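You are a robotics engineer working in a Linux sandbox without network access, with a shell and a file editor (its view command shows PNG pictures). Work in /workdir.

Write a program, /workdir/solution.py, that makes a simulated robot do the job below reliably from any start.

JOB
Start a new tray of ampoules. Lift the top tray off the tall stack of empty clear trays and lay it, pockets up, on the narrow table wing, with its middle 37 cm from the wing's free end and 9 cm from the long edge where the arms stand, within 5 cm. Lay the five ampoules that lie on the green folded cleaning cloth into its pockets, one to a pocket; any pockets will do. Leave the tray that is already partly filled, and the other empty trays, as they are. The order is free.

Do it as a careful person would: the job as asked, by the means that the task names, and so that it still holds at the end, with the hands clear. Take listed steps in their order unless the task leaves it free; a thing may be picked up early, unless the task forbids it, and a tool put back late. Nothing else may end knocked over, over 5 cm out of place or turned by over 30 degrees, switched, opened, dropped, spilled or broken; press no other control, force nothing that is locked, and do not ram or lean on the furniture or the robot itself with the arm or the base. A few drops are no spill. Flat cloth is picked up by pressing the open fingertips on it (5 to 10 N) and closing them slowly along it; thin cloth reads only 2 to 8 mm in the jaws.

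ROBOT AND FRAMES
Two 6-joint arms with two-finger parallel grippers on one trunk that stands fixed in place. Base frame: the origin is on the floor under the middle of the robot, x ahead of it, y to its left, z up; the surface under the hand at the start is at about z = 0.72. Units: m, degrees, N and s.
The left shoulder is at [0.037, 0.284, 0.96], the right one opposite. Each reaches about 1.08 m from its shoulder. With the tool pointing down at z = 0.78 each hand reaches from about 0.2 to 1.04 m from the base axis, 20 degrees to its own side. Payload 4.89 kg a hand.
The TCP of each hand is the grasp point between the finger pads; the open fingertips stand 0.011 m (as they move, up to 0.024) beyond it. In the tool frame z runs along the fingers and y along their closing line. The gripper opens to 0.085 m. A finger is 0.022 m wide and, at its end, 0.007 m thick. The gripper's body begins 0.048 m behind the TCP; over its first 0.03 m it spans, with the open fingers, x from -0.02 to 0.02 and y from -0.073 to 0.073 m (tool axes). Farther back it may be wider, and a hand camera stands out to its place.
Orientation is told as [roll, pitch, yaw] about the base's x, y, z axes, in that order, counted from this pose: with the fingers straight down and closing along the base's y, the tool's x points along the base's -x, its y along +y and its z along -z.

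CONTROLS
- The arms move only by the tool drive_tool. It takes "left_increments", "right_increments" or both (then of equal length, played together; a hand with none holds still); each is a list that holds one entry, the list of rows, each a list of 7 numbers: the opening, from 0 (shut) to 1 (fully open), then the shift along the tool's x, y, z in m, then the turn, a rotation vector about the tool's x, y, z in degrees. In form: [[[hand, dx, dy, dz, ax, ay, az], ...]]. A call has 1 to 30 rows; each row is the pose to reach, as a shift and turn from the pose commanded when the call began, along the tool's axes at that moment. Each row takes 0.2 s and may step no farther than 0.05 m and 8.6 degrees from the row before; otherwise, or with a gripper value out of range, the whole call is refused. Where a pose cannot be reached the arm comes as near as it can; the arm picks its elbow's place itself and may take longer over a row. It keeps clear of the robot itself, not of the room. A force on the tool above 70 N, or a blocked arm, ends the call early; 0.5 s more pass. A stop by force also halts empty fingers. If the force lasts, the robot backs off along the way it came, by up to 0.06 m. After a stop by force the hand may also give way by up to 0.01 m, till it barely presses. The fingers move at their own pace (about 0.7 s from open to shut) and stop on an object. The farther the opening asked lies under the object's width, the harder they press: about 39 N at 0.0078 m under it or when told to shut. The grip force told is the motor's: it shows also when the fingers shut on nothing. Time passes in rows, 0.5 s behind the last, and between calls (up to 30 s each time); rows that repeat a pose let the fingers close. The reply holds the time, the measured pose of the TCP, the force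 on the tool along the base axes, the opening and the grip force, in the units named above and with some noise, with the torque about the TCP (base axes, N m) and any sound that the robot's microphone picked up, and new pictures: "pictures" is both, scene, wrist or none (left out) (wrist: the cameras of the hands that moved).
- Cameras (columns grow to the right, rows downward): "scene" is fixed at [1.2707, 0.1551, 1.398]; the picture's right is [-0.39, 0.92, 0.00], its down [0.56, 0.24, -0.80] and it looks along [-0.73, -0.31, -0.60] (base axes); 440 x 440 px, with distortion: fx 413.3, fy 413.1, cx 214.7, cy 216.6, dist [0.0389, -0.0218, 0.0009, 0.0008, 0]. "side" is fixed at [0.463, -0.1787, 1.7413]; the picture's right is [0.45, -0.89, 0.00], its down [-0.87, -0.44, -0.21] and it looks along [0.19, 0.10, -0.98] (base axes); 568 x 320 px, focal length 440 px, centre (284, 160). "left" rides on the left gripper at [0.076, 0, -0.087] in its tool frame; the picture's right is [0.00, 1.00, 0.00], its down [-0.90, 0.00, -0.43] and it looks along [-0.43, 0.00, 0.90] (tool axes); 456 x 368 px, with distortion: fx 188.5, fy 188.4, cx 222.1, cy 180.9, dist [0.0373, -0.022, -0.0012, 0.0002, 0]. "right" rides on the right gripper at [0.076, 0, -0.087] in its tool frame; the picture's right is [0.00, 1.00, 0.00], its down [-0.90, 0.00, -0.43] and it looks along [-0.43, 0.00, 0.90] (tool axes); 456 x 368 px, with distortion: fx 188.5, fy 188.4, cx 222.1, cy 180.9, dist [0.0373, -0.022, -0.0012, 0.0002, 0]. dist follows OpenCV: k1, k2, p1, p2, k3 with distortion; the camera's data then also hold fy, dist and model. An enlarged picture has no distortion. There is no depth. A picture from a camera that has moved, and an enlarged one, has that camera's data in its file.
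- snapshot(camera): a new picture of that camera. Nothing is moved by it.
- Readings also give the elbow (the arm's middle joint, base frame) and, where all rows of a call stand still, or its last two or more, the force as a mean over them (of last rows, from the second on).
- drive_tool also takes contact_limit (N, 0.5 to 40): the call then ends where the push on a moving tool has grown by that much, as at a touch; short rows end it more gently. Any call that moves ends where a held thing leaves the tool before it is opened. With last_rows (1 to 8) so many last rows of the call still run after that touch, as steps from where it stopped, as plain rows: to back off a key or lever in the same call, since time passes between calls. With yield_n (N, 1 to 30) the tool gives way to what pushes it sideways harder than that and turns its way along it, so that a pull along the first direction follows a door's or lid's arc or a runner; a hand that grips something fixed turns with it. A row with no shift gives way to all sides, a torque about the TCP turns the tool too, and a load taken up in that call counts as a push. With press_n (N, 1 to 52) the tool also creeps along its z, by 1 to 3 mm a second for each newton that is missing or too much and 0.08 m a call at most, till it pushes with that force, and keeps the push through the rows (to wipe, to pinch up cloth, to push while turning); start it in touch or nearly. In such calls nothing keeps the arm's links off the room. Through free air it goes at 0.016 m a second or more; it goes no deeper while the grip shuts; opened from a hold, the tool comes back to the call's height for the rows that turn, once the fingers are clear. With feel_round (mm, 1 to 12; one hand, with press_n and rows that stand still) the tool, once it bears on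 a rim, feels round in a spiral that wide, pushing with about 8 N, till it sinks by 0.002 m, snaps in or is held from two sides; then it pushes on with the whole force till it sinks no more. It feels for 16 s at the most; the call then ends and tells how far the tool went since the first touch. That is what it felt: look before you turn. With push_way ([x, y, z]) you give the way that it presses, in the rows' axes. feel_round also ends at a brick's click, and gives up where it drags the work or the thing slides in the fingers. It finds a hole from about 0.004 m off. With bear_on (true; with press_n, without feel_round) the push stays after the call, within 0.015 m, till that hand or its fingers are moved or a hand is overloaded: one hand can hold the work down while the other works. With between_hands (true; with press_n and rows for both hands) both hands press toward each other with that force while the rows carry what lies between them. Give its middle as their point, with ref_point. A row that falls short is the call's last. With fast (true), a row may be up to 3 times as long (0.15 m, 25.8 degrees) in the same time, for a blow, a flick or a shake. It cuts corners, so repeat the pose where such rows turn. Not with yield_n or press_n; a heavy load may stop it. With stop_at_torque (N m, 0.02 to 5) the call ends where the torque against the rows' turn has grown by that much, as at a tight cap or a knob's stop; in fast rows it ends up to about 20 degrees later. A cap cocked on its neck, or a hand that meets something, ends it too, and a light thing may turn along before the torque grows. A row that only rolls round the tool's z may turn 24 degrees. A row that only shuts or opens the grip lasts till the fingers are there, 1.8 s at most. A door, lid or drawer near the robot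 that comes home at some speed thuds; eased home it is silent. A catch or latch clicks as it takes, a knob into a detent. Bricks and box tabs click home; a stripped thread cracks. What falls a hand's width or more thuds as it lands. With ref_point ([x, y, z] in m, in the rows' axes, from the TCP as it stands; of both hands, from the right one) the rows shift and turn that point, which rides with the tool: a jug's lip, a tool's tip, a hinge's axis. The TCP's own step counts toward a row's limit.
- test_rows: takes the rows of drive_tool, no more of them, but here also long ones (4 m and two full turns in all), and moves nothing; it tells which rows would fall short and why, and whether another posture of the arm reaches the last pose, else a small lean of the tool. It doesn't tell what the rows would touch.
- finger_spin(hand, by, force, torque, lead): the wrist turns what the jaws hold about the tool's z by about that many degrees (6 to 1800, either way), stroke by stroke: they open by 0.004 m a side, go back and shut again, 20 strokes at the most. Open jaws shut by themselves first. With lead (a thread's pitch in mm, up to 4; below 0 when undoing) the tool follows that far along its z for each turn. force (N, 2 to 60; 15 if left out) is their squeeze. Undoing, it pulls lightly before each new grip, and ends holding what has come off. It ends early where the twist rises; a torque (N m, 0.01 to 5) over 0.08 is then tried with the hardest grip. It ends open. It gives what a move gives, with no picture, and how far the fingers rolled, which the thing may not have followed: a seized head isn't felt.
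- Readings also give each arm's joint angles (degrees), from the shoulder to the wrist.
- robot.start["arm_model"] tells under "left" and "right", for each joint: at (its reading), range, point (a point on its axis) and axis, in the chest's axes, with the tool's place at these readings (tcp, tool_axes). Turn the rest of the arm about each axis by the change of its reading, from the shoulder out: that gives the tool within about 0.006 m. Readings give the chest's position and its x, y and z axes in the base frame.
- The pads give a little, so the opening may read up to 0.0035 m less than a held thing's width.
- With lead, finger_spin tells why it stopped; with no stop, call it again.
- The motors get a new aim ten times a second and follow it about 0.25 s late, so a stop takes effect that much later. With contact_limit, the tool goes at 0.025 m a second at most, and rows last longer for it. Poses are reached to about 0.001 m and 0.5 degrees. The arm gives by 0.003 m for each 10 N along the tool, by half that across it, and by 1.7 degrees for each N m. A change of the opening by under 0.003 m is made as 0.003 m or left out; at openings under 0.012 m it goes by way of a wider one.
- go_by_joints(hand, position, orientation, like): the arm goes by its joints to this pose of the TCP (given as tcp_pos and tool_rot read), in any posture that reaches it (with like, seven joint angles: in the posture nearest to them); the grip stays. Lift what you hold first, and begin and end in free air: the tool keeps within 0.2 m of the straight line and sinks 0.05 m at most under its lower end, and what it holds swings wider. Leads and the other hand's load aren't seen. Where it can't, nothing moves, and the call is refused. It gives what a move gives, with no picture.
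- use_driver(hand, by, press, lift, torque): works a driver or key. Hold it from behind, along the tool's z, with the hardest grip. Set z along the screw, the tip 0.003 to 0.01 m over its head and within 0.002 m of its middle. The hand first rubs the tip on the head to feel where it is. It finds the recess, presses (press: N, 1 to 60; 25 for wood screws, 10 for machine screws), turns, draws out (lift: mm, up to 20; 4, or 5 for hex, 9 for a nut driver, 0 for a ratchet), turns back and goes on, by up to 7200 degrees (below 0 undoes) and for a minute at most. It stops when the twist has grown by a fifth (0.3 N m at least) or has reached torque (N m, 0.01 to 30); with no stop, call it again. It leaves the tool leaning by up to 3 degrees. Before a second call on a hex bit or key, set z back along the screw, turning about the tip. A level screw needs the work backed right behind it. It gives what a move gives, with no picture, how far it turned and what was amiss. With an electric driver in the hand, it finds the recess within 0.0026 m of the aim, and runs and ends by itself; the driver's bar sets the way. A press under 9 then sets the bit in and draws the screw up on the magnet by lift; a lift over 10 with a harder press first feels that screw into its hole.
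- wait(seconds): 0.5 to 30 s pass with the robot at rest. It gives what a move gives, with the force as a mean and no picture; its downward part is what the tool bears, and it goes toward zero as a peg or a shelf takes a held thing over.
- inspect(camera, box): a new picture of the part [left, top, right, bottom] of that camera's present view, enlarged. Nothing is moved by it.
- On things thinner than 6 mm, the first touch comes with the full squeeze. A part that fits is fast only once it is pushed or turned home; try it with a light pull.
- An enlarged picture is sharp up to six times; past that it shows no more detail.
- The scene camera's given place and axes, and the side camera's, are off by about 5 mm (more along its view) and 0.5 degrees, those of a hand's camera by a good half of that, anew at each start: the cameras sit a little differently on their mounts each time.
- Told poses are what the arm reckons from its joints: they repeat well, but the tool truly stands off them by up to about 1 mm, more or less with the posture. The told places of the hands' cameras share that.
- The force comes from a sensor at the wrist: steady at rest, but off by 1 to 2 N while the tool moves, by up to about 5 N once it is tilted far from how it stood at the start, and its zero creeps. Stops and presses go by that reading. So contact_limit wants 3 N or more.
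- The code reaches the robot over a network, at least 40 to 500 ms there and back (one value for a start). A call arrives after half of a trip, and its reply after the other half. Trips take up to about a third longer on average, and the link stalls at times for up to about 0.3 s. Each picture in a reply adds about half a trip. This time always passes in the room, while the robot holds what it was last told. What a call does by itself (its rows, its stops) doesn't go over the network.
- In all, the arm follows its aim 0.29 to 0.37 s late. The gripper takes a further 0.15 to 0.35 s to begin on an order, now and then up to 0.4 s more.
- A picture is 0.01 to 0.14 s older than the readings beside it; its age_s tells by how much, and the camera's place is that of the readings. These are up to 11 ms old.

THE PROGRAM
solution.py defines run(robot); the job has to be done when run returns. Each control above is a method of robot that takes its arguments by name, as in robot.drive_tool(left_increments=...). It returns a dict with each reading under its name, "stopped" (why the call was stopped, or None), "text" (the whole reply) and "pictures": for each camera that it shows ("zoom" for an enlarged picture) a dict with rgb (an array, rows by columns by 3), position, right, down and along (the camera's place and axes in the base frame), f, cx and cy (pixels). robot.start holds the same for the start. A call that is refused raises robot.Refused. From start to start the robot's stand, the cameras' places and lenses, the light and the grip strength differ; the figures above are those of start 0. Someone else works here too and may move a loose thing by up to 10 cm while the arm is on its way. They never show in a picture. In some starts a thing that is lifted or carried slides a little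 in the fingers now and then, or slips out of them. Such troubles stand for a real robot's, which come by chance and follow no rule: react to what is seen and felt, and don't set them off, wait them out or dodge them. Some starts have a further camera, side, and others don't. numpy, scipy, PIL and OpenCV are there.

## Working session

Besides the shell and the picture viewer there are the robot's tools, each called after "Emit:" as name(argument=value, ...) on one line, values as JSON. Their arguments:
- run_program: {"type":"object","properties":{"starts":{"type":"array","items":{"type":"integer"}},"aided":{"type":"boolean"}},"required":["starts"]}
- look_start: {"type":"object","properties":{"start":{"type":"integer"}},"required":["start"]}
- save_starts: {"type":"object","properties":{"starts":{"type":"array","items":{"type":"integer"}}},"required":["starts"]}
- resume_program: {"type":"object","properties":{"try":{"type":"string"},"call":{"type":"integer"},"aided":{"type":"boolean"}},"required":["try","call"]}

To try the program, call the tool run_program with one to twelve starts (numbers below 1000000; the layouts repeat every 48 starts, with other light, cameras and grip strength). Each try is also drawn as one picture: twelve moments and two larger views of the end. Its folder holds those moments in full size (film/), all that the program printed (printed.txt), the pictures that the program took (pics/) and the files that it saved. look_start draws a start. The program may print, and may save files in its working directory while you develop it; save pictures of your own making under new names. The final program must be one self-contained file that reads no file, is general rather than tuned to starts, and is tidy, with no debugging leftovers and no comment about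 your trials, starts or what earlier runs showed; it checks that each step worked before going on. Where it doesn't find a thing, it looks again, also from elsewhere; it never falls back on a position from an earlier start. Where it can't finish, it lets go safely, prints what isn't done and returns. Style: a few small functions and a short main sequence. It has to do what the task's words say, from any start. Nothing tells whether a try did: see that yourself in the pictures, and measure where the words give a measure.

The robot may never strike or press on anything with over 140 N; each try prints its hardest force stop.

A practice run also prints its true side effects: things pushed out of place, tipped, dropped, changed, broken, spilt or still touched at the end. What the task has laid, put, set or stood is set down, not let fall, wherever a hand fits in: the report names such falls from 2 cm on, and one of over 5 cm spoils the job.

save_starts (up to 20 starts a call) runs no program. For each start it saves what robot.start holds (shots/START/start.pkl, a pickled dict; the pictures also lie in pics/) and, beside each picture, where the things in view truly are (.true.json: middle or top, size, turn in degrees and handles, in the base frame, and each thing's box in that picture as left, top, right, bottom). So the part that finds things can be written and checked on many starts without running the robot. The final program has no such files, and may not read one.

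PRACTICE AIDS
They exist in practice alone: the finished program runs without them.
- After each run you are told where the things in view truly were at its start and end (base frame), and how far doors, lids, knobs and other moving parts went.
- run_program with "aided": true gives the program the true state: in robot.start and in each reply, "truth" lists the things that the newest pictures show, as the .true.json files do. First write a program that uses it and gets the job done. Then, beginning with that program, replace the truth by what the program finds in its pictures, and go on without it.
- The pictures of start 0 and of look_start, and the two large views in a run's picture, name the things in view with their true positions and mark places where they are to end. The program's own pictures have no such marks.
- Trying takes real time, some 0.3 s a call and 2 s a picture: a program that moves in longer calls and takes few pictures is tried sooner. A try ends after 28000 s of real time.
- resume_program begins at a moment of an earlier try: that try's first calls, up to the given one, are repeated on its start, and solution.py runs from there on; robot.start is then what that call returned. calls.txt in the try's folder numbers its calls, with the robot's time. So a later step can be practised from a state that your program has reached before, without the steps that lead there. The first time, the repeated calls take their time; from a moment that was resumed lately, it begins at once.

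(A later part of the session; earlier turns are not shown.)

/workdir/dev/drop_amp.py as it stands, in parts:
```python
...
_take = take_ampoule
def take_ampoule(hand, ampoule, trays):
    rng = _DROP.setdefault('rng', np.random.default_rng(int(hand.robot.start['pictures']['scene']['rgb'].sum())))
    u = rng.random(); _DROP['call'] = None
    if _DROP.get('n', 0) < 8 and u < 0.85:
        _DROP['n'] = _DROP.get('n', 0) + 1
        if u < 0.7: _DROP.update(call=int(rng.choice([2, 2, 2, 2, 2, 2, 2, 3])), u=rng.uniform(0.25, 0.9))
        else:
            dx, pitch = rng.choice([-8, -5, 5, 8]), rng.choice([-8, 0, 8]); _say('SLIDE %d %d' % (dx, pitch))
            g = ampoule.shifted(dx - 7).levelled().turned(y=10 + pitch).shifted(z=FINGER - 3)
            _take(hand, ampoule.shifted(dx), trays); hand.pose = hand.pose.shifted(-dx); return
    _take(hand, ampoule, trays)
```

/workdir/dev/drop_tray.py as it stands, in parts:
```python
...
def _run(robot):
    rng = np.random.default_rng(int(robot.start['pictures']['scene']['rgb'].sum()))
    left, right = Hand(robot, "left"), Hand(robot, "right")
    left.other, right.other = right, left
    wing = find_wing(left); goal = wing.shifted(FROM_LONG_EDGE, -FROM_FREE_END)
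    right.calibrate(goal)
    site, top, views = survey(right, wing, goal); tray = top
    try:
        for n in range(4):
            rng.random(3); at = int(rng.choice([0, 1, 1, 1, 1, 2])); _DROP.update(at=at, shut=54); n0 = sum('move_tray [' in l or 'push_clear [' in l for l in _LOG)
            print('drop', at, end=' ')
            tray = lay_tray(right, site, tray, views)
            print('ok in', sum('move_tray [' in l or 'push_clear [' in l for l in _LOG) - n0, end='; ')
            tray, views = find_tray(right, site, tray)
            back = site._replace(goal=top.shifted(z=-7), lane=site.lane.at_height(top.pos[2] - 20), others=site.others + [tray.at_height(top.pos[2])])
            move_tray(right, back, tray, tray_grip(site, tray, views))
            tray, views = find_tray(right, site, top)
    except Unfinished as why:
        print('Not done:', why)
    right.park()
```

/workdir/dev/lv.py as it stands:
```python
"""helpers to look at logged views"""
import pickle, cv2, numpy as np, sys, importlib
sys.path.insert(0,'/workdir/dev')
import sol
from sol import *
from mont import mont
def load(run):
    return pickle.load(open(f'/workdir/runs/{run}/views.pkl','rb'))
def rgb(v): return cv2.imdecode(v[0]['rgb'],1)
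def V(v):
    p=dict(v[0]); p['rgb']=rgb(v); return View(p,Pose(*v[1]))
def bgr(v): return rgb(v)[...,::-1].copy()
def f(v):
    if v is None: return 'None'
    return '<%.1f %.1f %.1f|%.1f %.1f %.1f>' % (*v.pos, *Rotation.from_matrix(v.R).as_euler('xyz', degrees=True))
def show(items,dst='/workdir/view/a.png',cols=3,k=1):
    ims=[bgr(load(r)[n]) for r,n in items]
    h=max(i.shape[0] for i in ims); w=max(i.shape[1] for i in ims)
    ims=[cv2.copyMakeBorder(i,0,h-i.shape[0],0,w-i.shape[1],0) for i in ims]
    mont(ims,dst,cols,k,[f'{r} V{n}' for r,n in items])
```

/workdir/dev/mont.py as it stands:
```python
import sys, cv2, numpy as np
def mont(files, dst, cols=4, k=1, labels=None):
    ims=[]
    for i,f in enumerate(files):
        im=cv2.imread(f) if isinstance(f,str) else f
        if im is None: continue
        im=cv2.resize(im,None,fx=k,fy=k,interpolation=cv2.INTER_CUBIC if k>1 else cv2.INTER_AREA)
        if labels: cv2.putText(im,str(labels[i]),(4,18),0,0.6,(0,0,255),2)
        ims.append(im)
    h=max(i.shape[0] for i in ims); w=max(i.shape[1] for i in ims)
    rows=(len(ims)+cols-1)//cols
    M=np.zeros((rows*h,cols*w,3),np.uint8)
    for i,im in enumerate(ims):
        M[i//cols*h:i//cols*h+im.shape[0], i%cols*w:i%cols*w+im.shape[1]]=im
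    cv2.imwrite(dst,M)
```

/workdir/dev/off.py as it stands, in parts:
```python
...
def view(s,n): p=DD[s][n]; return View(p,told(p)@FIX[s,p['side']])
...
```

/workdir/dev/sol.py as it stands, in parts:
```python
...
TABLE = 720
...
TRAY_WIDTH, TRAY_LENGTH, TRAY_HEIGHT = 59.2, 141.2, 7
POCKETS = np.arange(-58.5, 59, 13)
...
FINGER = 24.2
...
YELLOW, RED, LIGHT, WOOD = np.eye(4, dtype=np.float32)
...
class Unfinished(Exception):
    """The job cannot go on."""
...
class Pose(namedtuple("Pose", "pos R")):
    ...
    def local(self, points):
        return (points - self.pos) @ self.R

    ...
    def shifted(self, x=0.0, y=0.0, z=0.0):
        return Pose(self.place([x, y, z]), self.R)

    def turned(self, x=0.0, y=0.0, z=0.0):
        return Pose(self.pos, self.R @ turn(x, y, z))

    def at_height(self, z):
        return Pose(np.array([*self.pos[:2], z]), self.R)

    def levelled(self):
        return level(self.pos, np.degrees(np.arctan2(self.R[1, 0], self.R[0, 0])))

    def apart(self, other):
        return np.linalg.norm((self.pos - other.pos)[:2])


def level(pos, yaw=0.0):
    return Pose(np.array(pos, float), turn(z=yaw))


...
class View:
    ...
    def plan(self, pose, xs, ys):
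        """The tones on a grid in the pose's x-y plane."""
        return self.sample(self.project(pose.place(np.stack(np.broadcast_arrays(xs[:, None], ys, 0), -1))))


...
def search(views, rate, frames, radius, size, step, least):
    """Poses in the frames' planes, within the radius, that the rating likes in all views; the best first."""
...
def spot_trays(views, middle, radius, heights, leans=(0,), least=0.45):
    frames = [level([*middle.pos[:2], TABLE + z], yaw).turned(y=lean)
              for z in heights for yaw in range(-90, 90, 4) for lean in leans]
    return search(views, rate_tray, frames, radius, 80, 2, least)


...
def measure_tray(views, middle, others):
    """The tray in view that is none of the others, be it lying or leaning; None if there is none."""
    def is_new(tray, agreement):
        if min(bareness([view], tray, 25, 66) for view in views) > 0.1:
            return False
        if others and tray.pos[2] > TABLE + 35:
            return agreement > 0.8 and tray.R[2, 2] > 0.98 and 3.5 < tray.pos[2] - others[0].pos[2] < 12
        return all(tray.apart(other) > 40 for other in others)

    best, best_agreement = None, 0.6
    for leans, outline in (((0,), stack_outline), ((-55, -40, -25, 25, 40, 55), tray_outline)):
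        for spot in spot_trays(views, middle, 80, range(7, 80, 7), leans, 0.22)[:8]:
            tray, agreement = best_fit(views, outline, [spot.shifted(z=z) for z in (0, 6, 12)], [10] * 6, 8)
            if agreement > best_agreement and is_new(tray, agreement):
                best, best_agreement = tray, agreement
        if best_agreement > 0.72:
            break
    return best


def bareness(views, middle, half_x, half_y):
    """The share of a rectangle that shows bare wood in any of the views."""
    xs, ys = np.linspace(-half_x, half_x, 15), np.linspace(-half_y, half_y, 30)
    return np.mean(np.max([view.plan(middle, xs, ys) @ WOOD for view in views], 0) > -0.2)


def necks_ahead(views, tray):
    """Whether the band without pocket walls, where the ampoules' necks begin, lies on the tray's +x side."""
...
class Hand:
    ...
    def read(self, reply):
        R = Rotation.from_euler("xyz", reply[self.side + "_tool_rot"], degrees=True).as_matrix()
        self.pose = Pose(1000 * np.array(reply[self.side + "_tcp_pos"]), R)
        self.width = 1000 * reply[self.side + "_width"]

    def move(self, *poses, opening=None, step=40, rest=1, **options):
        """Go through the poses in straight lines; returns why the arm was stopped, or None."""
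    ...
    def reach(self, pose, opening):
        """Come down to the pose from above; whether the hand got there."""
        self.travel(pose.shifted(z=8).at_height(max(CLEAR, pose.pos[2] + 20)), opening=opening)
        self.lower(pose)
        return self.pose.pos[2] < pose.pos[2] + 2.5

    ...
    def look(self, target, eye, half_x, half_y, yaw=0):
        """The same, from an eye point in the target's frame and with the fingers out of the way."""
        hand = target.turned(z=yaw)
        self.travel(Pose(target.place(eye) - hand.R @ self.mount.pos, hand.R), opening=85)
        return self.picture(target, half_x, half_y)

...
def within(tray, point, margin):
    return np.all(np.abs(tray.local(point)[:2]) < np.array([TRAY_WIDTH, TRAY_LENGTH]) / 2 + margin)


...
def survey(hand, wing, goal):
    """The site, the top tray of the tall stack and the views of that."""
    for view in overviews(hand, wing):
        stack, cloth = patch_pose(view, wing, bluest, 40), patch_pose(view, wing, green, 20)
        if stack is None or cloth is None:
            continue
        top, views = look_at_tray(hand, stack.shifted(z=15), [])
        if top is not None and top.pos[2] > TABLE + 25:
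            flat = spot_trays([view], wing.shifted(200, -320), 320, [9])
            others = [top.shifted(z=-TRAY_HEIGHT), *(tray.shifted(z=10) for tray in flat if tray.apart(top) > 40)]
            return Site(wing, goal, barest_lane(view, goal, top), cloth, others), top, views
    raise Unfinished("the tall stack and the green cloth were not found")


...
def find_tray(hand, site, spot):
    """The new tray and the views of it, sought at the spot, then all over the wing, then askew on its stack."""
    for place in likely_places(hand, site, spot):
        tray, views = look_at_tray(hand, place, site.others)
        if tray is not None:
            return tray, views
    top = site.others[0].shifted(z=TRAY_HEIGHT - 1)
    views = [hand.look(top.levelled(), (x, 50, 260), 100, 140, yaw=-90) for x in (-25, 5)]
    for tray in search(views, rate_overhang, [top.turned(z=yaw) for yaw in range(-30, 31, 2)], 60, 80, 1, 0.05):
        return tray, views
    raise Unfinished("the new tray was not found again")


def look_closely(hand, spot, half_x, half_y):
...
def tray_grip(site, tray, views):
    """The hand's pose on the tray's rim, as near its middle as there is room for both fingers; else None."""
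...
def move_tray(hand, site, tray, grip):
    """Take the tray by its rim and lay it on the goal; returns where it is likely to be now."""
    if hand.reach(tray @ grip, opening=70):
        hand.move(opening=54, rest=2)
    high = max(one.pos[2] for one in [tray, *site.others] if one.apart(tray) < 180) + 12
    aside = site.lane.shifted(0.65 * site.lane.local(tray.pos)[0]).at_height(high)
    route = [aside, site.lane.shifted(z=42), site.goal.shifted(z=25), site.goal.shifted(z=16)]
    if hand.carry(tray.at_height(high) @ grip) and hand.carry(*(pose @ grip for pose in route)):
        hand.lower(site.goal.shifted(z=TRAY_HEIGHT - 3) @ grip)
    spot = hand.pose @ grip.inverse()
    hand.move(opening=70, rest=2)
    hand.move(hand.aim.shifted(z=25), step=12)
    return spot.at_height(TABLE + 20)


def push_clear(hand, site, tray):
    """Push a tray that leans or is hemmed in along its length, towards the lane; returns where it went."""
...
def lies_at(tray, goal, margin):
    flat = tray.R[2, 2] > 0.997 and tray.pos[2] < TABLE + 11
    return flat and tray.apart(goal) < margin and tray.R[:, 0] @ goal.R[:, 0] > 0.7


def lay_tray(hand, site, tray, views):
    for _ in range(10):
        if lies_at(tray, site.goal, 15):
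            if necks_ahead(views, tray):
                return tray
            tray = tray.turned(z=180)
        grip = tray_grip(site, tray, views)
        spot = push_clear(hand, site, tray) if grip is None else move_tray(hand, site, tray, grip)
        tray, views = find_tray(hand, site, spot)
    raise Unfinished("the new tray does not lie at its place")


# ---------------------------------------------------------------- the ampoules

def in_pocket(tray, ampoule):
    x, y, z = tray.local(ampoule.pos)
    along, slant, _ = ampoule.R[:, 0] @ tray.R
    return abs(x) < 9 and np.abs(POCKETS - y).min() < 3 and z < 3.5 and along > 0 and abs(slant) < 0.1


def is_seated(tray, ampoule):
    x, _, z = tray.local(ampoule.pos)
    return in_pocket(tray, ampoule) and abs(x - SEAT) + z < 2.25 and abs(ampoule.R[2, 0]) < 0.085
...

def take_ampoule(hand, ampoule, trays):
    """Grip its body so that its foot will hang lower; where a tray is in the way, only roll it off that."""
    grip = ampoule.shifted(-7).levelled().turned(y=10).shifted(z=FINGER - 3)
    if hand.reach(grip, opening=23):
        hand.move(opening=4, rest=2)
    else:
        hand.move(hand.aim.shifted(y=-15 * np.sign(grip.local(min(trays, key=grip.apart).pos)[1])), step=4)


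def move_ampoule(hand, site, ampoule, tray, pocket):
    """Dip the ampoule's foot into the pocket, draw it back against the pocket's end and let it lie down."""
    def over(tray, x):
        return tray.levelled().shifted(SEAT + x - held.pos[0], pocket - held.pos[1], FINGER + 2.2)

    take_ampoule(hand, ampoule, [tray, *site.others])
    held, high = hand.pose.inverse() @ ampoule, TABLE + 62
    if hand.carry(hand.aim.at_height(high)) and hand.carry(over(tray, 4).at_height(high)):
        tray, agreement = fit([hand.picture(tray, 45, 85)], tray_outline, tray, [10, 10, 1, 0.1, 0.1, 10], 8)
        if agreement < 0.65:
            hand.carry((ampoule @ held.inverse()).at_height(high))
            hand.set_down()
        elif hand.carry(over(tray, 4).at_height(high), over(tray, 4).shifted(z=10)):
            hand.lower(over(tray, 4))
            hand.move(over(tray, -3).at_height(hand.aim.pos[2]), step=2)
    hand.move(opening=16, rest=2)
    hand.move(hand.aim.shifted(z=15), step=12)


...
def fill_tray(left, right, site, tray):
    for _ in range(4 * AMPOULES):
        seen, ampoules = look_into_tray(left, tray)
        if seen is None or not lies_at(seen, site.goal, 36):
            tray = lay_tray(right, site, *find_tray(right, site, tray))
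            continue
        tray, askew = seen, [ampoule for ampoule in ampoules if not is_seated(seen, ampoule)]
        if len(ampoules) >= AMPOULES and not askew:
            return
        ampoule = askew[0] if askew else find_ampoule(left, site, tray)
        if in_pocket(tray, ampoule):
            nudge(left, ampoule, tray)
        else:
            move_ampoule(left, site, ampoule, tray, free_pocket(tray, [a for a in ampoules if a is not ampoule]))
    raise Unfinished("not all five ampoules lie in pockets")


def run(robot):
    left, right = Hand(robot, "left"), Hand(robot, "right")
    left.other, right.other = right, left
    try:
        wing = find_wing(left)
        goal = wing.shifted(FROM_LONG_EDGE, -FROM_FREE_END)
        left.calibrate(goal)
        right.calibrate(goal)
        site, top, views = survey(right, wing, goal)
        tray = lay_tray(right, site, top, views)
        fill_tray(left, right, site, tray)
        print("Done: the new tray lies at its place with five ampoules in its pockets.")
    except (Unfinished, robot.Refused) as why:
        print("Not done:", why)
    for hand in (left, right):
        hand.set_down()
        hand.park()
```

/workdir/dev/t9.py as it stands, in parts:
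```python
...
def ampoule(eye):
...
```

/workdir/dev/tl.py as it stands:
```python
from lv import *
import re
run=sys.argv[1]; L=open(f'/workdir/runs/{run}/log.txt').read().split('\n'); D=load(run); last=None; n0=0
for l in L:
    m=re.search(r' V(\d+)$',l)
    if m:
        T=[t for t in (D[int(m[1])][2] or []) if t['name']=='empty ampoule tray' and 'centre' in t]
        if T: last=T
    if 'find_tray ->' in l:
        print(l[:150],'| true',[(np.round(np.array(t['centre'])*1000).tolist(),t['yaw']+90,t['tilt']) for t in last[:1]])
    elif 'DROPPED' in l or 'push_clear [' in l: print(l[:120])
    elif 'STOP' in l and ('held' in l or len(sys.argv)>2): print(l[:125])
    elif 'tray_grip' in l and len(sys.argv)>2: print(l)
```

```bash
cd /workdir/dev; python al.py 025_start13 | cut -c1-170 | head -24;  python al.py 025_start14 | cut -c1-170 | head -10; python al.py 025_start15 025_start16 | cut -c1-170 | grep -v "^ *[0-9.]* #[0-9]* *l [0-9]* rows" | head -80
```

```text
== 025_start13
  80.8 #45 l V11 TRAY [686.0, -70.0, 726.0, 0.0] 
  90.3 #51 m   move (50.4 164.5 19.5 p-0.8 y-0) -58.50] V14
 104.2 #58 DROPPED at row 4 of 9
 112.7 #65 l V16 TRAY [686.0, -70.0, 727.0, 0.0] (12.7 32.8 1.8 p-4.7 y1)
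 112.7 #65 m   move (12.7 32.8 1.8 p-4.7 y1) -58.50] V16
 128.2 #72 DROPPED at row 3 of 5
 136.9 #79 l V18 TRAY None 
 197.7 #103  V24 TRAY [685.0, -71.0, 727.0, -1.0] (14.4 35.2 3.8 p-1.6 y45)
 197.7 #103    move (14.4 35.2 3.8 p-1.6 y45) -58.50] V24
 216.8 #112 DROPPED at row 1 of 3
 225.5 #119  V27 TRAY [681.0, -67.0, 727.0, -0.0] (5.0 -57.9 1.4 p-4.6 y2)
 225.5 #119    nudge (5.0 -57.9 1.4 p-4.6 y2)
 244.3 #128  V29 TRAY [681.0, -67.0, 727.0, -0.0] [-59]
 253.1 #134    move (54.4 206.7 19.7 p-0.7 y0) -32.50] V32
 266.9 #141 DROPPED at row 4 of 10
 275.1 #148  V34 TRAY [681.0, -67.0, 727.0, -0.0] [-58]
 283.7 #154    move (30.4 140.8 -0.7 p0.3 y-2) -32.50] V37
 288.8 #156   l 11 rows open 23 -> [711.1  74.  765.6] [0.3, 9.8, -2.0] w 22.8 gf 0.2 F [-1.1, 1.4, 1.2] lim STOP the force on the tool changed by as
 299.1 #164  V39 TRAY [681.0, -67.0, 727.0, -0.0] [-59]
 307.9 #170    move (30.7 140.8 -1.2 p0.3 y-2) -32.50] V42
 313.0 #172   l 11 rows open 23 -> [710.1  74.6 765.8] [-0.3, 9.9, -2.4] w 23.6 gf 0.6 F [-0.9, 0.3, 0.4] lim STOP the force on the tool changed by as
 323.2 #180  V44 TRAY [681.0, -67.0, 727.0, -0.0] [-59]
 332.0 #186    move (30.8 140.7 -1.3 p0.2 y-2) -32.50] V47
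== 025_start14
  61.5 #33 l V9 TRAY None 
 134.7 #63 l V18 TRAY [594.0, -70.0, 727.0, 0.0] 
 144.7 #69 m   move (42.3 165.8 18.7 p-0.2 y0) -58.50] V21
 161.9 #76 DROPPED at row 2 of 9
 170.5 #83 l V23 TRAY [594.0, -70.0, 727.0, 0.0] 
 180.3 #89 m   move (13.8 144.4 -2.7 p1.9 y17) -58.50] V26
 186.3 #91   l 11 rows open 23 -> [605.7  73.5 765.5] [0.3, 9.8, 17.0] w 23.3 gf 0.3 F [-0.4, -0.7, 1.5] lim STOP the force on the tool changed by as
 196.3 #99 l V28 TRAY [594.0, -70.0, 727.0, 0.0] 
 206.1 #105    move (14.3 144.2 -1.7 p-2.0 y18) -58.50] V31
== 025_start15
  68.6 #33 l V9 TRAY [689.0, -118.0, 727.0, -0.0] 
  79.0 #39 m   move (46.4 162.6 21.1 p-0.9 y0) -58.50] V12
  94.9 #46 DROPPED at row 6 of 9
 104.8 #53 l V14 TRAY [689.0, -118.0, 727.0, 0.0] (9.2 -19.9 1.7 p-5.8 y-1)
 104.8 #53 m   move (9.2 -19.9 1.7 p-5.8 y-1) -58.50] V14
 121.5 #60 DROPPED at row 1 of 3
 131.3 #67 l V16 TRAY None 
 184.3 #91 l V22 TRAY [688.0, -118.0, 727.0, 0.0] (5.4 -21.1 1.9 p-6.8 y-2)
 184.3 #91 n   nudge (5.4 -21.1 1.9 p-6.8 y-2)
 205.6 #100  V24 TRAY [689.0, -118.0, 727.0, 0.0] [-20]
 216.3 #106    move (47.5 207.6 24.6 p-3.5 y-1) -58.50] V27
 233.2 #113 DROPPED at row 5 of 11
 242.9 #120  V29 TRAY [688.0, -118.0, 727.0, 0.0] [-20] (13.8 45.4 3.2 p-6.9 y0)
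 242.9 #120    move (13.8 45.4 3.2 p-6.9 y0) -58.50] V29
 259.2 #127 DROPPED at row 3 of 5
 269.0 #134  V31 TRAY None 
 351.8 #164  V40 TRAY [688.0, -117.0, 726.0, -0.0] [-19] (11.8 46.5 2.1 p-4.8 y3)
 351.8 #164    move (11.8 46.5 2.1 p-4.8 y3) -58.50] V40
 381.9 #181  V43 TRAY [691.0, -116.0, 727.0, 1.0] [-19] (11.6 46.7 1.2 p-1.8 y3)
 381.9 #181    move (11.6 46.7 1.2 p-1.8 y3) -58.50] V43
 398.1 #188 DROPPED at row 1 of 5
 408.0 #195  V45 TRAY None 
 470.2 #214  V51 TRAY [689.0, -107.0, 727.0, 2.0] [-19] (12.5 46.6 1.8 p-2.8 y3)
 470.2 #214    move (12.5 46.6 1.8 p-2.8 y3) -58.50] V51
 486.8 #221 DROPPED at row 2 of 5
 496.7 #228  V53 TRAY None 
 628.5 #275  V67 TRAY [689.0, -118.0, 726.0, 0.0] [-19] (9.9 44.3 1.9 p-3.8 y-3)
 628.5 #275    move (9.9 44.3 1.9 p-3.8 y-3) -58.50] V67
 651.0 #287  V69 TRAY [688.0, -118.0, 727.0, -2.0] [-20] (10.5 46.3 2.0 p-3.9 y2)
 651.0 #287    move (10.5 46.3 2.0 p-3.9 y2) -58.50] V69
 667.6 #294 DROPPED at row 2 of 5
 677.5 #301  V71 TRAY None 
 768.1 #326  V80 TRAY [688.0, -121.0, 727.0, -7.0] [-19] (10.7 46.7 2.1 p-3.8 y3)
 768.1 #326    move (10.7 46.7 2.1 p-3.8 y3) -58.50] V80
 784.0 #333 DROPPED at row 2 of 5
 793.9 #340  V82 TRAY None 
 897.4 #373  V93 TRAY [684.0, -119.0, 727.0, -2.0] [-19] (10.4 44.2 2.0 p-3.3 y-3)
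 897.4 #373    move (10.4 44.2 2.0 p-3.3 y-3) -58.50] V93
 921.6 #386  V95 TRAY None 
1005.6 #422  V103 TRAY [688.0, -118.0, 727.0, -0.0] [-20] (13.1 57.9 2.9 p-2.8 y1)
1005.6 #422    move (13.1 57.9 2.9 p-2.8 y1) -58.50] V103
== 025_start16
  69.6 #33 l V9 TRAY [590.0, -124.0, 727.0, -0.0] 
  80.9 #39 m   move (46.9 169.3 19.4 p0.5 y-0) -58.50] V12
 108.9 #55 l V15 TRAY [589.0, -125.0, 727.0, -1.0] [-59]
 120.1 #61 m   move (44.5 215.4 19.9 p0.3 y-1) -32.50] V18
 135.2 #68 DROPPED at row 3 of 10
 145.2 #75 l V20 TRAY [589.0, -125.0, 727.0, -1.0] [-59]
 156.7 #81 m   move (32.1 96.1 -1.2 p0.2 y5) -32.50] V23
 185.3 #97 l V26 TRAY [588.0, -125.0, 727.0, -1.0] [-59] [-32]
 197.1 #103    move (103.8 236.6 19.7 p0.2 y1) -6.50] V29
 225.0 #119  V32 TRAY [587.0, -125.0, 727.0, -1.0] [-59] [-32] [-6]
 236.0 #125    move (45.2 259.9 19.1 p-0.6 y1) 19.50] V35
 252.2 #132 DROPPED at row 7 of 10
 262.2 #139  V37 TRAY [587.0, -125.0, 727.0, -1.0] [-59] [-32] [-6] (12.5 57.8 1.2 p-2.7 y-2)
 262.2 #139    move (12.5 57.8 1.2 p-2.7 y-2) 19.50] V37
 293.8 #157  V40 TRAY [590.0, -126.0, 727.0, -3.0] [-59] [-32] [-7] (12.4 59.5 1.9 p-4.1 y2)
 293.8 #157    move (12.4 59.5 1.9 p-4.1 y2) 19.50] V40
 293.8 #157 SLIDE 8 8
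 323.8 #174  V43 TRAY [589.0, -132.0, 727.0, -1.0] [-58] [-33] [-6] (10.1 58.6 1.0 p-2.6 y0)
 323.8 #174    move (10.1 58.6 1.0 p-2.6 y0) 19.50] V43
 355.9 #192  V46 TRAY [594.0, -134.0, 727.0, -0.0] [-58] [-33] [-7] (9.9 58.2 1.6 p-5.0 y-2)
 355.9 #192    move (9.9 58.2 1.6 p-5.0 y-2) 19.50] V46
 385.9 #209  V49 TRAY [598.0, -139.0, 727.0, -2.0] [-58] [-32] [-7] (9.5 57.9 1.8 p-4.3 y-1)
 385.9 #209    move (9.5 57.9 1.8 p-4.3 y-1) 19.50] V49
 406.9 #220  V51 TRAY None 
 480.3 #240  V60 TRAY [596.0, -129.0, 727.0, -1.0] [-58] [-32] [-7] (10.1 59.4 2.2 p-4.0 y3)
 480.3 #240    move (10.1 59.4 2.2 p-4.0 y3) 19.50] V60
 480.3 #240 SLIDE 8 0
 511.7 #257  V63 TRAY None 
```

```bash
cd /workdir/dev; python tl.py 025_start14 | head; awk '$1>=44 && $1<=75' ../runs/025_start14/log.txt | grep -v best_fit | cut -c1-130 | head -24; awk '$1>=112 && $1<=137' ../runs/025_start13/log.txt | grep " l "| cut -c1-130; python -c "
from lv import *
show([('025_start14',8),('025_start14',9),('025_start13',16),('025_start13',18),('025_start13',24),('025_start13',36),('025_start13',37),('025_start16',37)],cols=4,k=0.9)"
```

```text
  48.8 #28 find_tray -> [<594.1 -70.2 727.6|0.4 0.2 -0.1>, [V6, V7]] | true [([594.0, -71.0, 723.0], 0.0, 0)]
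  96.6 #44 find_tray -> [<564.5 -148.2 727.6|0.3 0.0 -0.5>, [V13, V14]] | true [([565.0, -149.0, 723.0], 0.0, 0)]
 121.9 #58 find_tray -> [<594.1 -70.2 727.5|0.2 0.3 -0.1>, [V15, V16]] | true [([594.0, -71.0, 723.0], 0.0, 0)]
 161.9 #76 DROPPED at row 2 of 9
  45.3 #24   r 4 rows open 70 -> [594.  -70.1 768.8] [0.0, 0.1, -89.9] w 69.9 gf 0.1 F [-0.2, 0.0, -0.1]  
  45.3 #24 move_tray -> <594.2 -70.0 740.0|0.1 0.0 0.1>
  46.9 #25   r 4 rows open 85 -> [ 540.6 -121.2  822.4] [0.1, 0.1, -89.9] w 85.1 gf 0.0 F [-0.7, 1.0, 0.9]  
  46.9 #26 V6
  48.8 #27   r 4 rows open 85 -> [ 625.7 -121.4  822.3] [0.0, 0.1, -89.9] w 85.1 gf 0.0 F [-0.6, 0.6, -0.1]  
  48.8 #28 V7
  48.8 #28 look_at_tray -> [<594.1 -70.2 727.6|0.4 0.2 -0.1>, [V6, V7]]
  48.8 #28 find_tray -> [<594.1 -70.2 727.6|0.4 0.2 -0.1>, [V6, V7]]
  48.8 #28 necks_ahead -> True
  55.0 #29   r 13 rows open 85 -> [ 449.1 -448.3 1081.2] [0.0, -0.1, 0.0] w 85.1 gf 0.0 F [0.5, 1.0, 0.1]  
  59.4 #30   l 18 rows open 85 -> [663.5 -49.1 785.8] [0.1, 0.1, 0.0] w 85.1 gf 0.1 F [0.1, -0.6, 0.4]  
  59.4 #31 V8
  61.5 #32   l 5 rows open 85 -> [603.7 -89.4 786.3] [0.0, 0.0, 0.1] w 85.1 gf 0.1 F [0.8, -0.6, 0.4]  
  61.5 #33 V9
  61.5 #33 look_into_tray -> [None, []]
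  66.3 #34   l 18 rows open 85 -> [ 449.5  449.8 1079.6] [-0.1, 0.0, 0.1] w 85.1 gf 0.1 F [0.2, -0.4, -0.3]  
  69.7 #35   r 13 rows open 85 -> [ 541.1 -122.4  808.5] [-0.2, -0.2, -90.1] w 85.1 gf 0.1 F [-1.4, -0.4, 0.0]  
  69.7 #36 V10
  71.5 #37   r 4 rows open 85 -> [ 626.  -123.3  808.2] [-0.2, -0.2, -90.1] w 85.1 gf 0.0 F [-0.8, 0.4, -0.1]  
  71.5 #38 V11
  71.5 #38 look_at_tray -> [None, [V10, V11]]
 112.7 #64   l 5 rows open 85 -> [689.  -88.4 789.2] [-0.3, 0.0, 0.1] w 85.1 gf 0.1 F [-0.2, -0.2, 0.3]  
 116.6 #66   l 4 rows open 23 -> [696.7 -37.7 805.1] [-0.1, 10.0, 0.9] w 23.2 gf 0.0 F [-1.2, 0.4, -0.4]  
 119.5 #67   l 10 rows open 23 -> [696.8 -37.9 756.4] [-0.1, 10.0, 0.9] w 23.2 gf 0.1 F [-0.8, 0.2, -0.1] lim 
 121.1 #68   l 4 rows open 23 -> [695.6 -38.6 748.6] [-0.1, 10.0, 0.9] w 23.2 gf 0.2 F [-0.4, 0.9, -0.4] lim 
 122.7 #69   l 2 rows open 4 -> [694.7 -38.1 748.3] [-0.1, 10.0, 0.9] w 14.8 gf 35.0 F [-0.2, 0.4, -0.1]  
 124.1 #70   l 3 rows open 4 -> [694.7 -38.1 781.7] [-0.1, 10.0, 0.9] w 14.8 gf 35.1 F [-0.9, 0.4, -1.0]  
 126.6 #71   l 5 rows open 22 -> [ 683.4 -129.9  782.3] [-0.3, -0.1, 0.0] w 21.7 gf 0.1 F [-0.1, 0.2, 0.0]  
 128.2 #72   l 2 rows open 4 -> [ 683.4 -129.9  782.3] [-0.3, -0.1, 0.0] w 3.0 gf 0.1 F [0.0, 0.2, 0.1]  
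 131.5 #74   l 2 rows open 16 -> [ 683.4 -129.9  782.3] [-0.3, -0.1, 0.0] w 16.3 gf 0.0 F [-0.1, 0.3, 0.1]  
 132.9 #75   l 3 rows open 16 -> [ 683.3 -130.   797.3] [-0.3, -0.1, 0.0] w 16.3 gf 0.0 F [-0.3, -0.1, -0.5]  
 134.9 #76   l 6 rows open 85 -> [748.5 -47.5 788.9] [0.1, -0.1, -0.1] w 85.1 gf 0.0 F [-0.4, 0.0, 0.2]  
 136.9 #78   l 5 rows open 85 -> [688.  -87.7 789.2] [0.1, -0.1, -0.1] w 85.1 gf 0.0 F [-0.6, -0.6, 0.1]  
```

View /workdir/view/a.png

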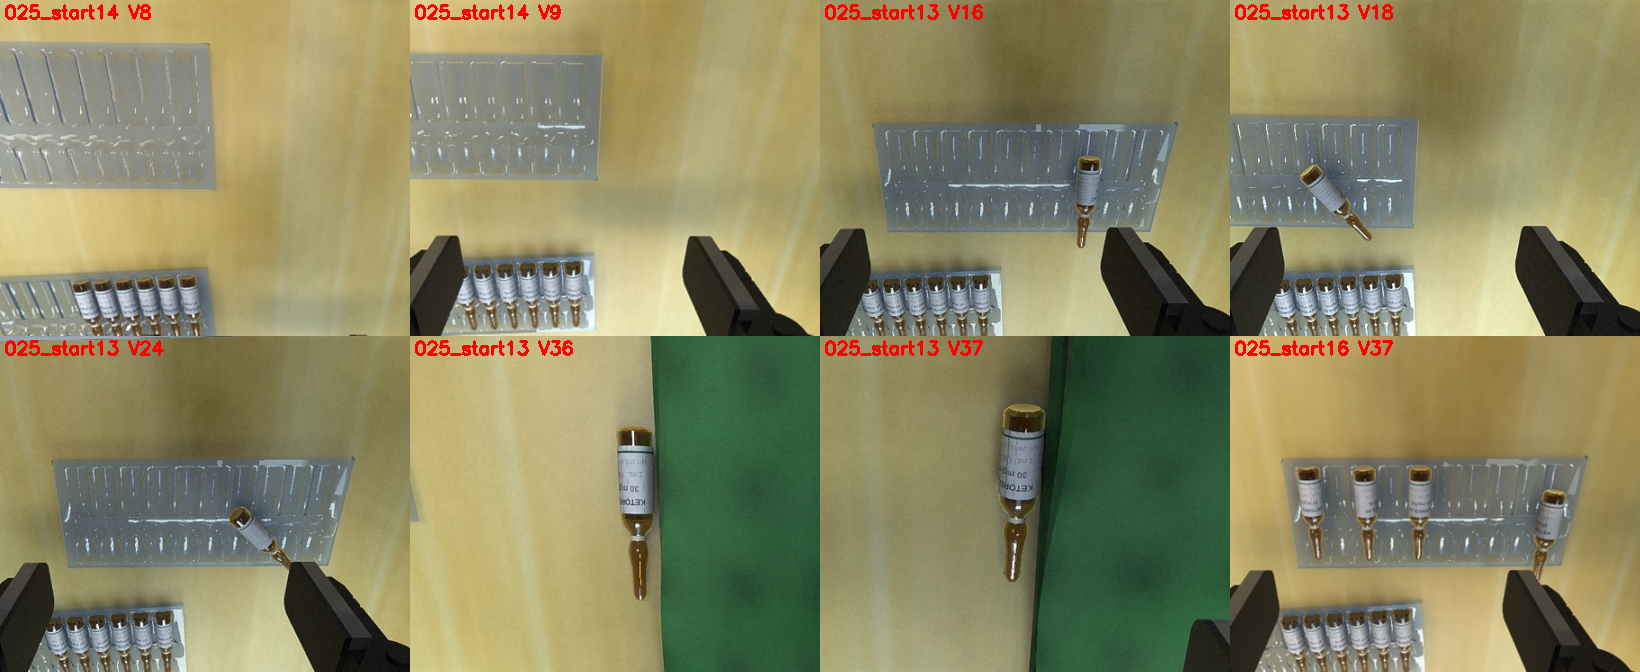

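```bash
cd /workdir/runs; grep -B2 "  l .*held thing left" */log.txt | cut -c1-150; echo; echo right: $(grep "  r .*held thing left" */log.txt | wc -l) carries amp $(grep "move_ampoule \[" */log.txt | wc -l) tray $(grep "move_tray \[" */log.txt | wc -l); cd ../dev; python tl.py 025_start16 | cut -c1-150 | tail -22;  python tl.py 025_start15 | cut -c1-150 | tail -22
```

```text
025_start15/log.txt- 637.9 #278   l 4 rows open 23 -> [696.3 -73.4 748.2] [0.2, 9.7, -3.0] w 22.8 gf 0.0 F [0.3, 1.0, 0.8] lim 
025_start15/log.txt- 639.8 #279   l 2 rows open 4 -> [696.4 -73.4 748.4] [0.2, 9.7, -3.0] w 14.4 gf 42.7 F [0.3, 0.8, 1.0]  
025_start15/log.txt: 641.3 #280   l 3 rows open 4 -> [696.3 -73.3 781.6] [0.2, 9.7, -3.0] w 3.6 gf 0.1 F [0.7, 0.5, -0.4]  STOP stopped in row 3 (left
--
025_start15/log.txt- 908.3 #377   l 2 rows open 4 -> [692.8 -75.1 748.6] [-0.1, 10.0, -4.2] w 14.4 gf 43.1 F [0.3, 1.0, 0.5]  
025_start15/log.txt- 909.8 #378   l 3 rows open 4 -> [692.7 -75.2 781.4] [-0.1, 10.0, -4.2] w 14.4 gf 42.8 F [-0.2, 1.1, -0.6]  
025_start15/log.txt: 911.6 #379   l 5 rows open 4 -> [ 681.1 -177.6  781.8] [0.1, -0.2, -1.8] w 3.6 gf 0.0 F [-0.3, 0.0, -1.0]  STOP stopped in row 5 
--
025_start16/log.txt- 316.2 #168   l 2 rows open 30 -> [603.2 -66.8 750.7] [0.9, 9.7, 0.0] w 30.0 gf 0.2 F [0.0, -0.4, 0.3]  
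025_start16/log.txt- 317.8 #169   l 2 rows open 16 -> [603.3 -66.8 750.9] [0.9, 9.7, 0.0] w 19.2 gf 17.8 F [0.0, -0.1, 0.9]  
025_start16/log.txt: 319.1 #170   l 3 rows open 16 -> [606.  -66.3 765.4] [0.8, 9.7, 0.0] w 13.2 gf 0.0 F [0.3, 0.0, -0.8]  STOP stopped in row 3 (lef

right: 21 carries amp 180 tray 211
  55.4 #28 find_tray -> [<590.6 -125.5 726.4|-0.3 0.0 -0.0>, [V6, V7]] | true [([590.0, -125.0, 723.0], 0.0, 0)]
 135.2 #68 DROPPED at row 3 of 10
 252.2 #132 DROPPED at row 7 of 10
 319.1 #170   l 3 rows open 16 -> [606.  -66.3 765.4] [0.8, 9.7, 0.0] w 13.2 gf 0.0 F [0.3, 0.0, -0.8]  STOP stopped in row 3
 465.9 #235 find_tray -> [<597.9 -130.8 726.6|-0.4 0.4 -0.6>, [V57, V58]] | true [([597.0, -129.0, 723.0], 0.0, 0)]
 523.1 #262 find_tray -> [<600.1 -141.9 726.4|-0.4 0.1 -0.0>, [V64, V65]] | true [([599.0, -141.0, 723.0], 0.0, 0)]
 536.8 #267   r 2 rows open 54 -> [ 600.2 -111.6  764.8] [0.1, -0.5, -89.8] w 54.0 gf 0.1 F [0.1, 0.5, -0.7]  STOP stopped in
 671.7 #300 find_tray -> [<803.3 -129.5 772.7|-0.3 -3.7 2.1>, [V79, V80]] | true [([600.0, -139.0, 723.0], 0.0, 0)]
 829.5 #340 find_tray -> [<803.3 -129.5 772.7|-0.3 -3.7 2.1>, [V96, V97]] | true [([600.0, -139.0, 723.0], 0.0, 0)]
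 971.6 #380 find_tray -> [<803.3 -129.5 772.7|-0.3 -3.7 2.1>, [V113, V114]] | true [([600.0, -139.0, 723.0], 0.0, 0)]
1097.1 #416 find_tray -> [<803.3 -129.5 772.7|-0.3 -3.7 2.1>, [V128, V129]] | true [([600.0, -139.0, 723.0], 0.0, 0)]
1224.8 #452 find_tray -> [<803.3 -129.5 772.7|-0.3 -3.7 2.1>, [V143, V144]] | true [([600.0, -139.0, 723.0], 0.0, 0)]
1359.0 #488 find_tray -> [<803.3 -129.5 772.7|-0.3 -3.7 2.1>, [V158, V159]] | true [([600.0, -139.0, 723.0], 0.0, 0)]
1501.8 #528 find_tray -> [<803.3 -129.5 772.7|-0.3 -3.7 2.1>, [V175, V176]] | true [([600.0, -139.0, 723.0], 0.0, 0)]
1654.6 #568 find_tray -> [<803.3 -129.5 772.7|-0.3 -3.7 2.1>, [V192, V193]] | true [([600.0, -139.0, 723.0], 0.0, 0)]
1805.7 #612 find_tray -> [<803.3 -128.5 772.7|-0.3 -3.7 2.1>, [V211, V212]] | true [([600.0, -139.0, 723.0], 0.0, 0)]
1947.5 #652 find_tray -> [<803.3 -129.5 772.7|-0.3 -3.7 2.1>, [V228, V229]] | true [([600.0, -139.0, 723.0], 0.0, 0)]
 398.1 #188 DROPPED at row 1 of 5
 419.3 #200 find_tray -> [<697.4 -158.6 743.2|-0.2 36.2 0.6>, [V46, V47]] | true [([692.0, -159.0, 723.0], 1.0, 0)]
 419.3 #200 push_clear [right, site, <697.4 -158.6 743.2|-0.2 36.2 0.6>]
 455.7 #209 find_tray -> [<689.3 -106.5 726.8|-0.3 0.2 1.9>, [V48, V49]] | true [([690.0, -107.0, 723.0], 2.0, 0)]
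 486.8 #221 DROPPED at row 2 of 5
 536.0 #239 find_tray -> [<685.8 -198.6 722.6|4.1 3.0 -1.9>, [V57, V58]] | true [([688.0, -191.0, 723.0], 0.0, 0)]
 586.2 #256 find_tray -> [<682.8 -190.7 726.8|-0.4 0.4 -1.1>, [V62, V63]] | true [([684.0, -191.0, 723.0], -1.0, 0)]
 614.3 #270 find_tray -> [<689.3 -117.4 727.0|-0.3 0.5 -0.1>, [V64, V65]] | true [([690.0, -118.0, 723.0], 0.0, 0)]
 641.3 #280   l 3 rows open 4 -> [696.3 -73.3 781.6] [0.2, 9.7, -3.0] w 3.6 gf 0.1 F [0.7, 0.5, -0.4]  STOP stopped in row 3 
 667.6 #294 DROPPED at row 2 of 5
 688.9 #306 find_tray -> [<672.0 -172.2 751.0|-5.1 -51.5 0.4>, [V72, V73]] | true [([684.0, -175.0, 723.0], -4.0, 0)]
 688.9 #306 push_clear [right, site, <672.0 -172.2 751.0|-5.1 -51.5 0.4>]
 754.0 #321 find_tray -> [<688.4 -120.4 727.1|-0.2 0.2 -7.4>, [V77, V78]] | true [([689.0, -121.0, 723.0], -7.0, 0)]
 784.0 #333 DROPPED at row 2 of 5
 805.6 #345 find_tray -> [<678.1 -184.3 726.7|-0.5 0.7 -8.1>, [V83, V84]] | true [([679.0, -185.0, 723.0], -8.0, 0)]
 831.3 #351   r 11 rows open 54 -> [ 689.9 -117.7  749.7] [0.1, -0.3, -90.4] w 53.2 gf 0.0 F [0.4, -1.4, 0.7]  STOP stopped i
 881.7 #368 find_tray -> [<684.9 -117.6 727.1|-0.1 0.3 -1.9>, [V90, V91]] | true [([685.0, -119.0, 723.0], -2.0, 0)]
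 911.6 #379   l 5 rows open 4 -> [ 681.1 -177.6  781.8] [0.1, -0.2, -1.8] w 3.6 gf 0.0 F [-0.3, 0.0, -1.0]  STOP stopped in r
 933.0 #391 find_tray -> [<679.8 -185.1 727.1|-0.6 0.7 -1.8>, [V96, V97]] | true [([681.0, -186.0, 723.0], -2.0, 0)]
 955.0 #396   r 2 rows open 54 -> [ 679.2 -184.5  765.4] [-0.8, -0.6, -92.0] w 54.5 gf 0.0 F [0.5, -1.1, 0.2]  STOP stopped i
 964.6 #403 find_tray -> [<677.0 -185.6 726.6|-0.6 0.4 -2.2>, [V98, V99]] | true [([678.0, -186.0, 723.0], -2.0, 0)]
 991.9 #417 find_tray -> [<688.7 -118.0 726.0|-0.8 1.3 -0.2>, [V100, V101]] | true [([690.0, -119.0, 723.0], 0.0, 0)]
```

```bash
cd /workdir/dev; grep -h "necks_ahead ->" ../runs/02[0-5]*/log.txt | awk '{print $NF}' | sort | uniq -c; python - <<'E'
s=open('sol.py').read()
def rep(a,b):
    global s
    assert s.count(a)==1,(s.count(a),a)
    s=s.replace(a,b)
rep('''    for leans, outline in (((0,), stack_outline), ((-55, -40, -25, 25, 40, 55), tray_outline)):
        for spot in spot_trays(views, middle, 80, range(7, 80, 7), leans, 0.22)[:8]:
''','''    for leans in ((0,), (-55, -40, -25, 25, 40, 55)):
        for spot in spot_trays(views, middle, 80, range(7, 80, 7), leans, 0.22)[:8]:
            outline = stack_outline if spot.pos[2] > TABLE + 25 and leans == (0,) else tray_outline
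''')
rep('''    return np.mean(np.max([view.plan(middle, xs, ys) @ WOOD for view in views], 0) > -0.2)
''','''    return np.mean(np.any([np.abs(view.plan(middle, xs, ys) @ WOOD - 0.05) < 0.25 for view in views], 0))
''')
rep('''    top = site.others[0].shifted(z=TRAY_HEIGHT - 1)
    views = [hand.look(top.levelled(), (x, 50, 260), 100, 140, yaw=-90) for x in (-25, 5)]
    for tray in search(views, rate_overhang, [top.turned(z=yaw) for yaw in range(-30, 31, 2)], 60, 80, 1, 0.05):
        return tray, views
''','''    top = site.others[0].shifted(z=TRAY_HEIGHT - 1)
    if spot.apart(top) < 150:
        views = [hand.look(top.levelled(), (x, 50, 260), 100, 140, yaw=-90) for x in (-25, 5)]
        found = search(views, rate_overhang, [top.turned(z=yaw) for yaw in range(-30, 31, 2)], 60, 80, 1, 0.05)
        if found:
            return found[0], views
''')
rep('''*(tray.shifted(z=10) for tray in flat''','''*(tray.shifted(z=2) for tray in flat''')
rep('''    high = max(one.pos[2] for one in [tray, *site.others] if one.apart(tray) < 180) + 12
    aside = site.lane.shifted(0.65 * site.lane.local(tray.pos)[0]).at_height(high)
    route = [aside, site.lane.shifted(z=42), site.goal.shifted(z=25), site.goal.shifted(z=16)]
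''','''    high = max(one.pos[2] for one in [tray, *site.others] if one.apart(tray) < 130) + 12
    route = [site.goal.shifted(z=23), site.goal.shifted(z=16)]
    if tray.apart(site.goal) > 120:
        route[:0] = site.lane.shifted(0.65 * site.lane.local(tray.pos)[0]).at_height(high), site.lane.shifted(z=40)
''')
a=s.index('def lay_tray('); b=s.index('# ---------------------------------------------------------------- the ampoules')
s=s[:a]+'''def lay_tray(hand, site, tray, views):
    """Bring the tray to the goal, as often as it takes; returns it and the views of it lying there."""
    for _ in range(10):
        grip = tray_grip(site, tray, views)
        spot = push_clear(hand, site, tray) if grip is None else move_tray(hand, site, tray, grip)
        tray, views = find_tray(hand, site, spot)
        if lies_at(tray, site.goal, 15):
            return tray, views
    raise Unfinished("the new tray does not lie at its place")


def start_tray(hand, site, tray, views):
    """Lay the top tray at the goal with its pockets' neck ends pointing away from the arms."""
    for _ in range(3):
        tray, views = lay_tray(hand, site, tray, views)
        if necks_ahead(views, tray):
            return tray
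        tray = tray.turned(z=180)
    raise Unfinished("it is unclear which way the new tray's pockets point")


'''+s[b:]
rep("tray = lay_tray(right, site, top, views)\n        fill_tray(left, right, site, tray)","fill_tray(left, right, site, start_tray(right, site, top, views))")
rep('''            tray = lay_tray(right, site, *find_tray(right, site, tray))
''','''            tray, views = find_tray(right, site, tray)
            if not lies_at(tray, site.goal, 25):
                tray, _ = lay_tray(right, site, tray, views)
''')
rep("    return abs(x) < 9 and np.abs(POCKETS - y).min() < 3 and z < 3.5 and along > 0 and abs(slant) < 0.1","    return abs(x) < 20 and np.abs(POCKETS - y).min() < 3 and z < 4.5 and along > 0 and abs(slant) < 0.12")
a=s.index('def take_ampoule('); b=s.index('def move_ampoule(')
s=s[:a]+'''def take_ampoule(hand, site, ampoule, tray):
    """Grip its body so that its foot will hang lower; if a finger lands on something, only make room."""
    grip = ampoule.shifted(-7).levelled().turned(y=10).shifted(z=FINGER - 3)
    if within(tray, ampoule.pos, 3):
        grip = grip.at_height(max(grip.pos[2], tray.pos[2] + FINGER + 1.5))
    if hand.reach(grip, opening=23):
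        hand.move(opening=4, rest=2)
        if hand.width > 12.5:
            hand.move(opening=23, rest=2)
        return
    obstacle = min([tray, site.cloth, *site.others], key=grip.apart)
    towards = 20 * np.sign(grip.local(obstacle.pos)[1])
    draw_cloth_away, roll_off_tray = hand.aim.shifted(y=towards, z=-1.5), hand.aim.shifted(y=-towards)
    hand.move(draw_cloth_away if obstacle is site.cloth else roll_off_tray, step=4)


'''+s[b:]
rep("take_ampoule(hand, ampoule, [tray, *site.others])","take_ampoule(hand, site, ampoule, tray)")
rep("    hand.move(opening=16, rest=2)\n","    hand.move(opening=max(hand.opening, 16), rest=2)\n")
open('sol.py','w').write(s)
h=open('drop_amp.py').read()
h=h.replace("def take_ampoule(hand, ampoule, trays):","def take_ampoule(hand, site, ampoule, tray):").replace("_take(hand, ampoule.shifted(dx), trays)","_take(hand, site, ampoule.shifted(dx), tray)").replace("_take(hand, ampoule, trays)","_take(hand, site, ampoule, tray)").replace("_DROP.get('n', 0) < 8","_DROP.get('n', 0) < 6")
open('drop_amp.py','w').write(h)
h=open('drop_tray.py').read().replace("tray = lay_tray(right, site, tray, views)","tray, views = lay_tray(right, site, tray, views)"); open('drop_tray.py','w').write(h)
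E
cat > t25.py <<'E'
"""replay every look_at_tray of the given runs against the truth"""
from lv import *
import re,glob
from multiprocessing import Pool
def cases(pattern):
    out=[]
    for d in sorted(glob.glob(f'/workdir/runs/{pattern}')):
        run=d.split('/')[-1]; L=open(d+'/log.txt').read().split('\n'); first=True
        for l in L:
            m=re.search(r'look_at_tray -> \[(.*), \[V(\d+), V(\d+)\]',l)
            if m: out.append((run,[int(m[2]),int(m[3])],first,m[1])); first=False
    return out
def one(c):
    run,vs,first,old=c; D=load(run); views=[V(D[n]) for n in vs]
    if not D[0][2]: return None
    o=np.array([x for v in D for x in (v[2] or []) if 'wing' in x['name']][0]['top'])*1000
    T=[t for n in vs for t in (D[n][2] or []) if t['name']=='empty ampoule tray' and 'centre' in t]
    a,b=views[0].camera.pos,views[1].camera.pos; ex=(b-a)/85; ey=np.cross([0,0,1],ex)
    mid=level(a+55*ex-26*ey-[0,0,172])
    others=[] if first else [level(o+[115,-49,47.7]),level(o+[-16,-118,11]),level(o+[50,-222,11])]
    r=measure_tray(views,mid,others)
    c0=np.array(T[0]['centre'])*1000 if T else None
    err=None if r is None or c0 is None else r.pos-c0-[0,0,3.7]
    inview=c0 is not None and np.all(np.abs(np.array([ex,ey])@(c0-mid.pos))<[45,25]) and np.linalg.norm((c0-o)[:2]-[50,-222])>20 and not(np.linalg.norm((c0-o)[:2]-[115,-49])<8 and c0[2]<767)
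    return run,vs,old,f(r),None if c0 is None else (np.round(c0-o).tolist(),T[0]['yaw']+90,T[0]['tilt']),err,inview
if __name__=='__main__':
    C=[c for p in sys.argv[1:] for c in cases(p)]
    with Pool(8) as P: R=[r for r in P.map(one,C,1) if r]
    E=np.array([r[5] for r in R if r[5] is not None and np.abs(r[5]).max()<3.5]); print(len(R),'looks; good',len(E),'err mean',E.mean(0).round(2),'sd',E.std(0).round(2))
    for r in R:
        if (r[5] is not None and np.abs(r[5]).max()>=3.5) or (r[3]=='None' and (r[6] or r[2]!='None')): print(*r[:5],'inview' if r[6] else '')
E
nproc; export OMP_NUM_THREADS=1 OPENBLAS_NUM_THREADS=1; time python t25.py '020_*' '023_*' '025_start1[345]' '018_*' '019_*'
```

```text
     61 True
2
Still running in the background as job /tmp/bash_jobs.1000/a186f484b3c8 (pid 5504).
```

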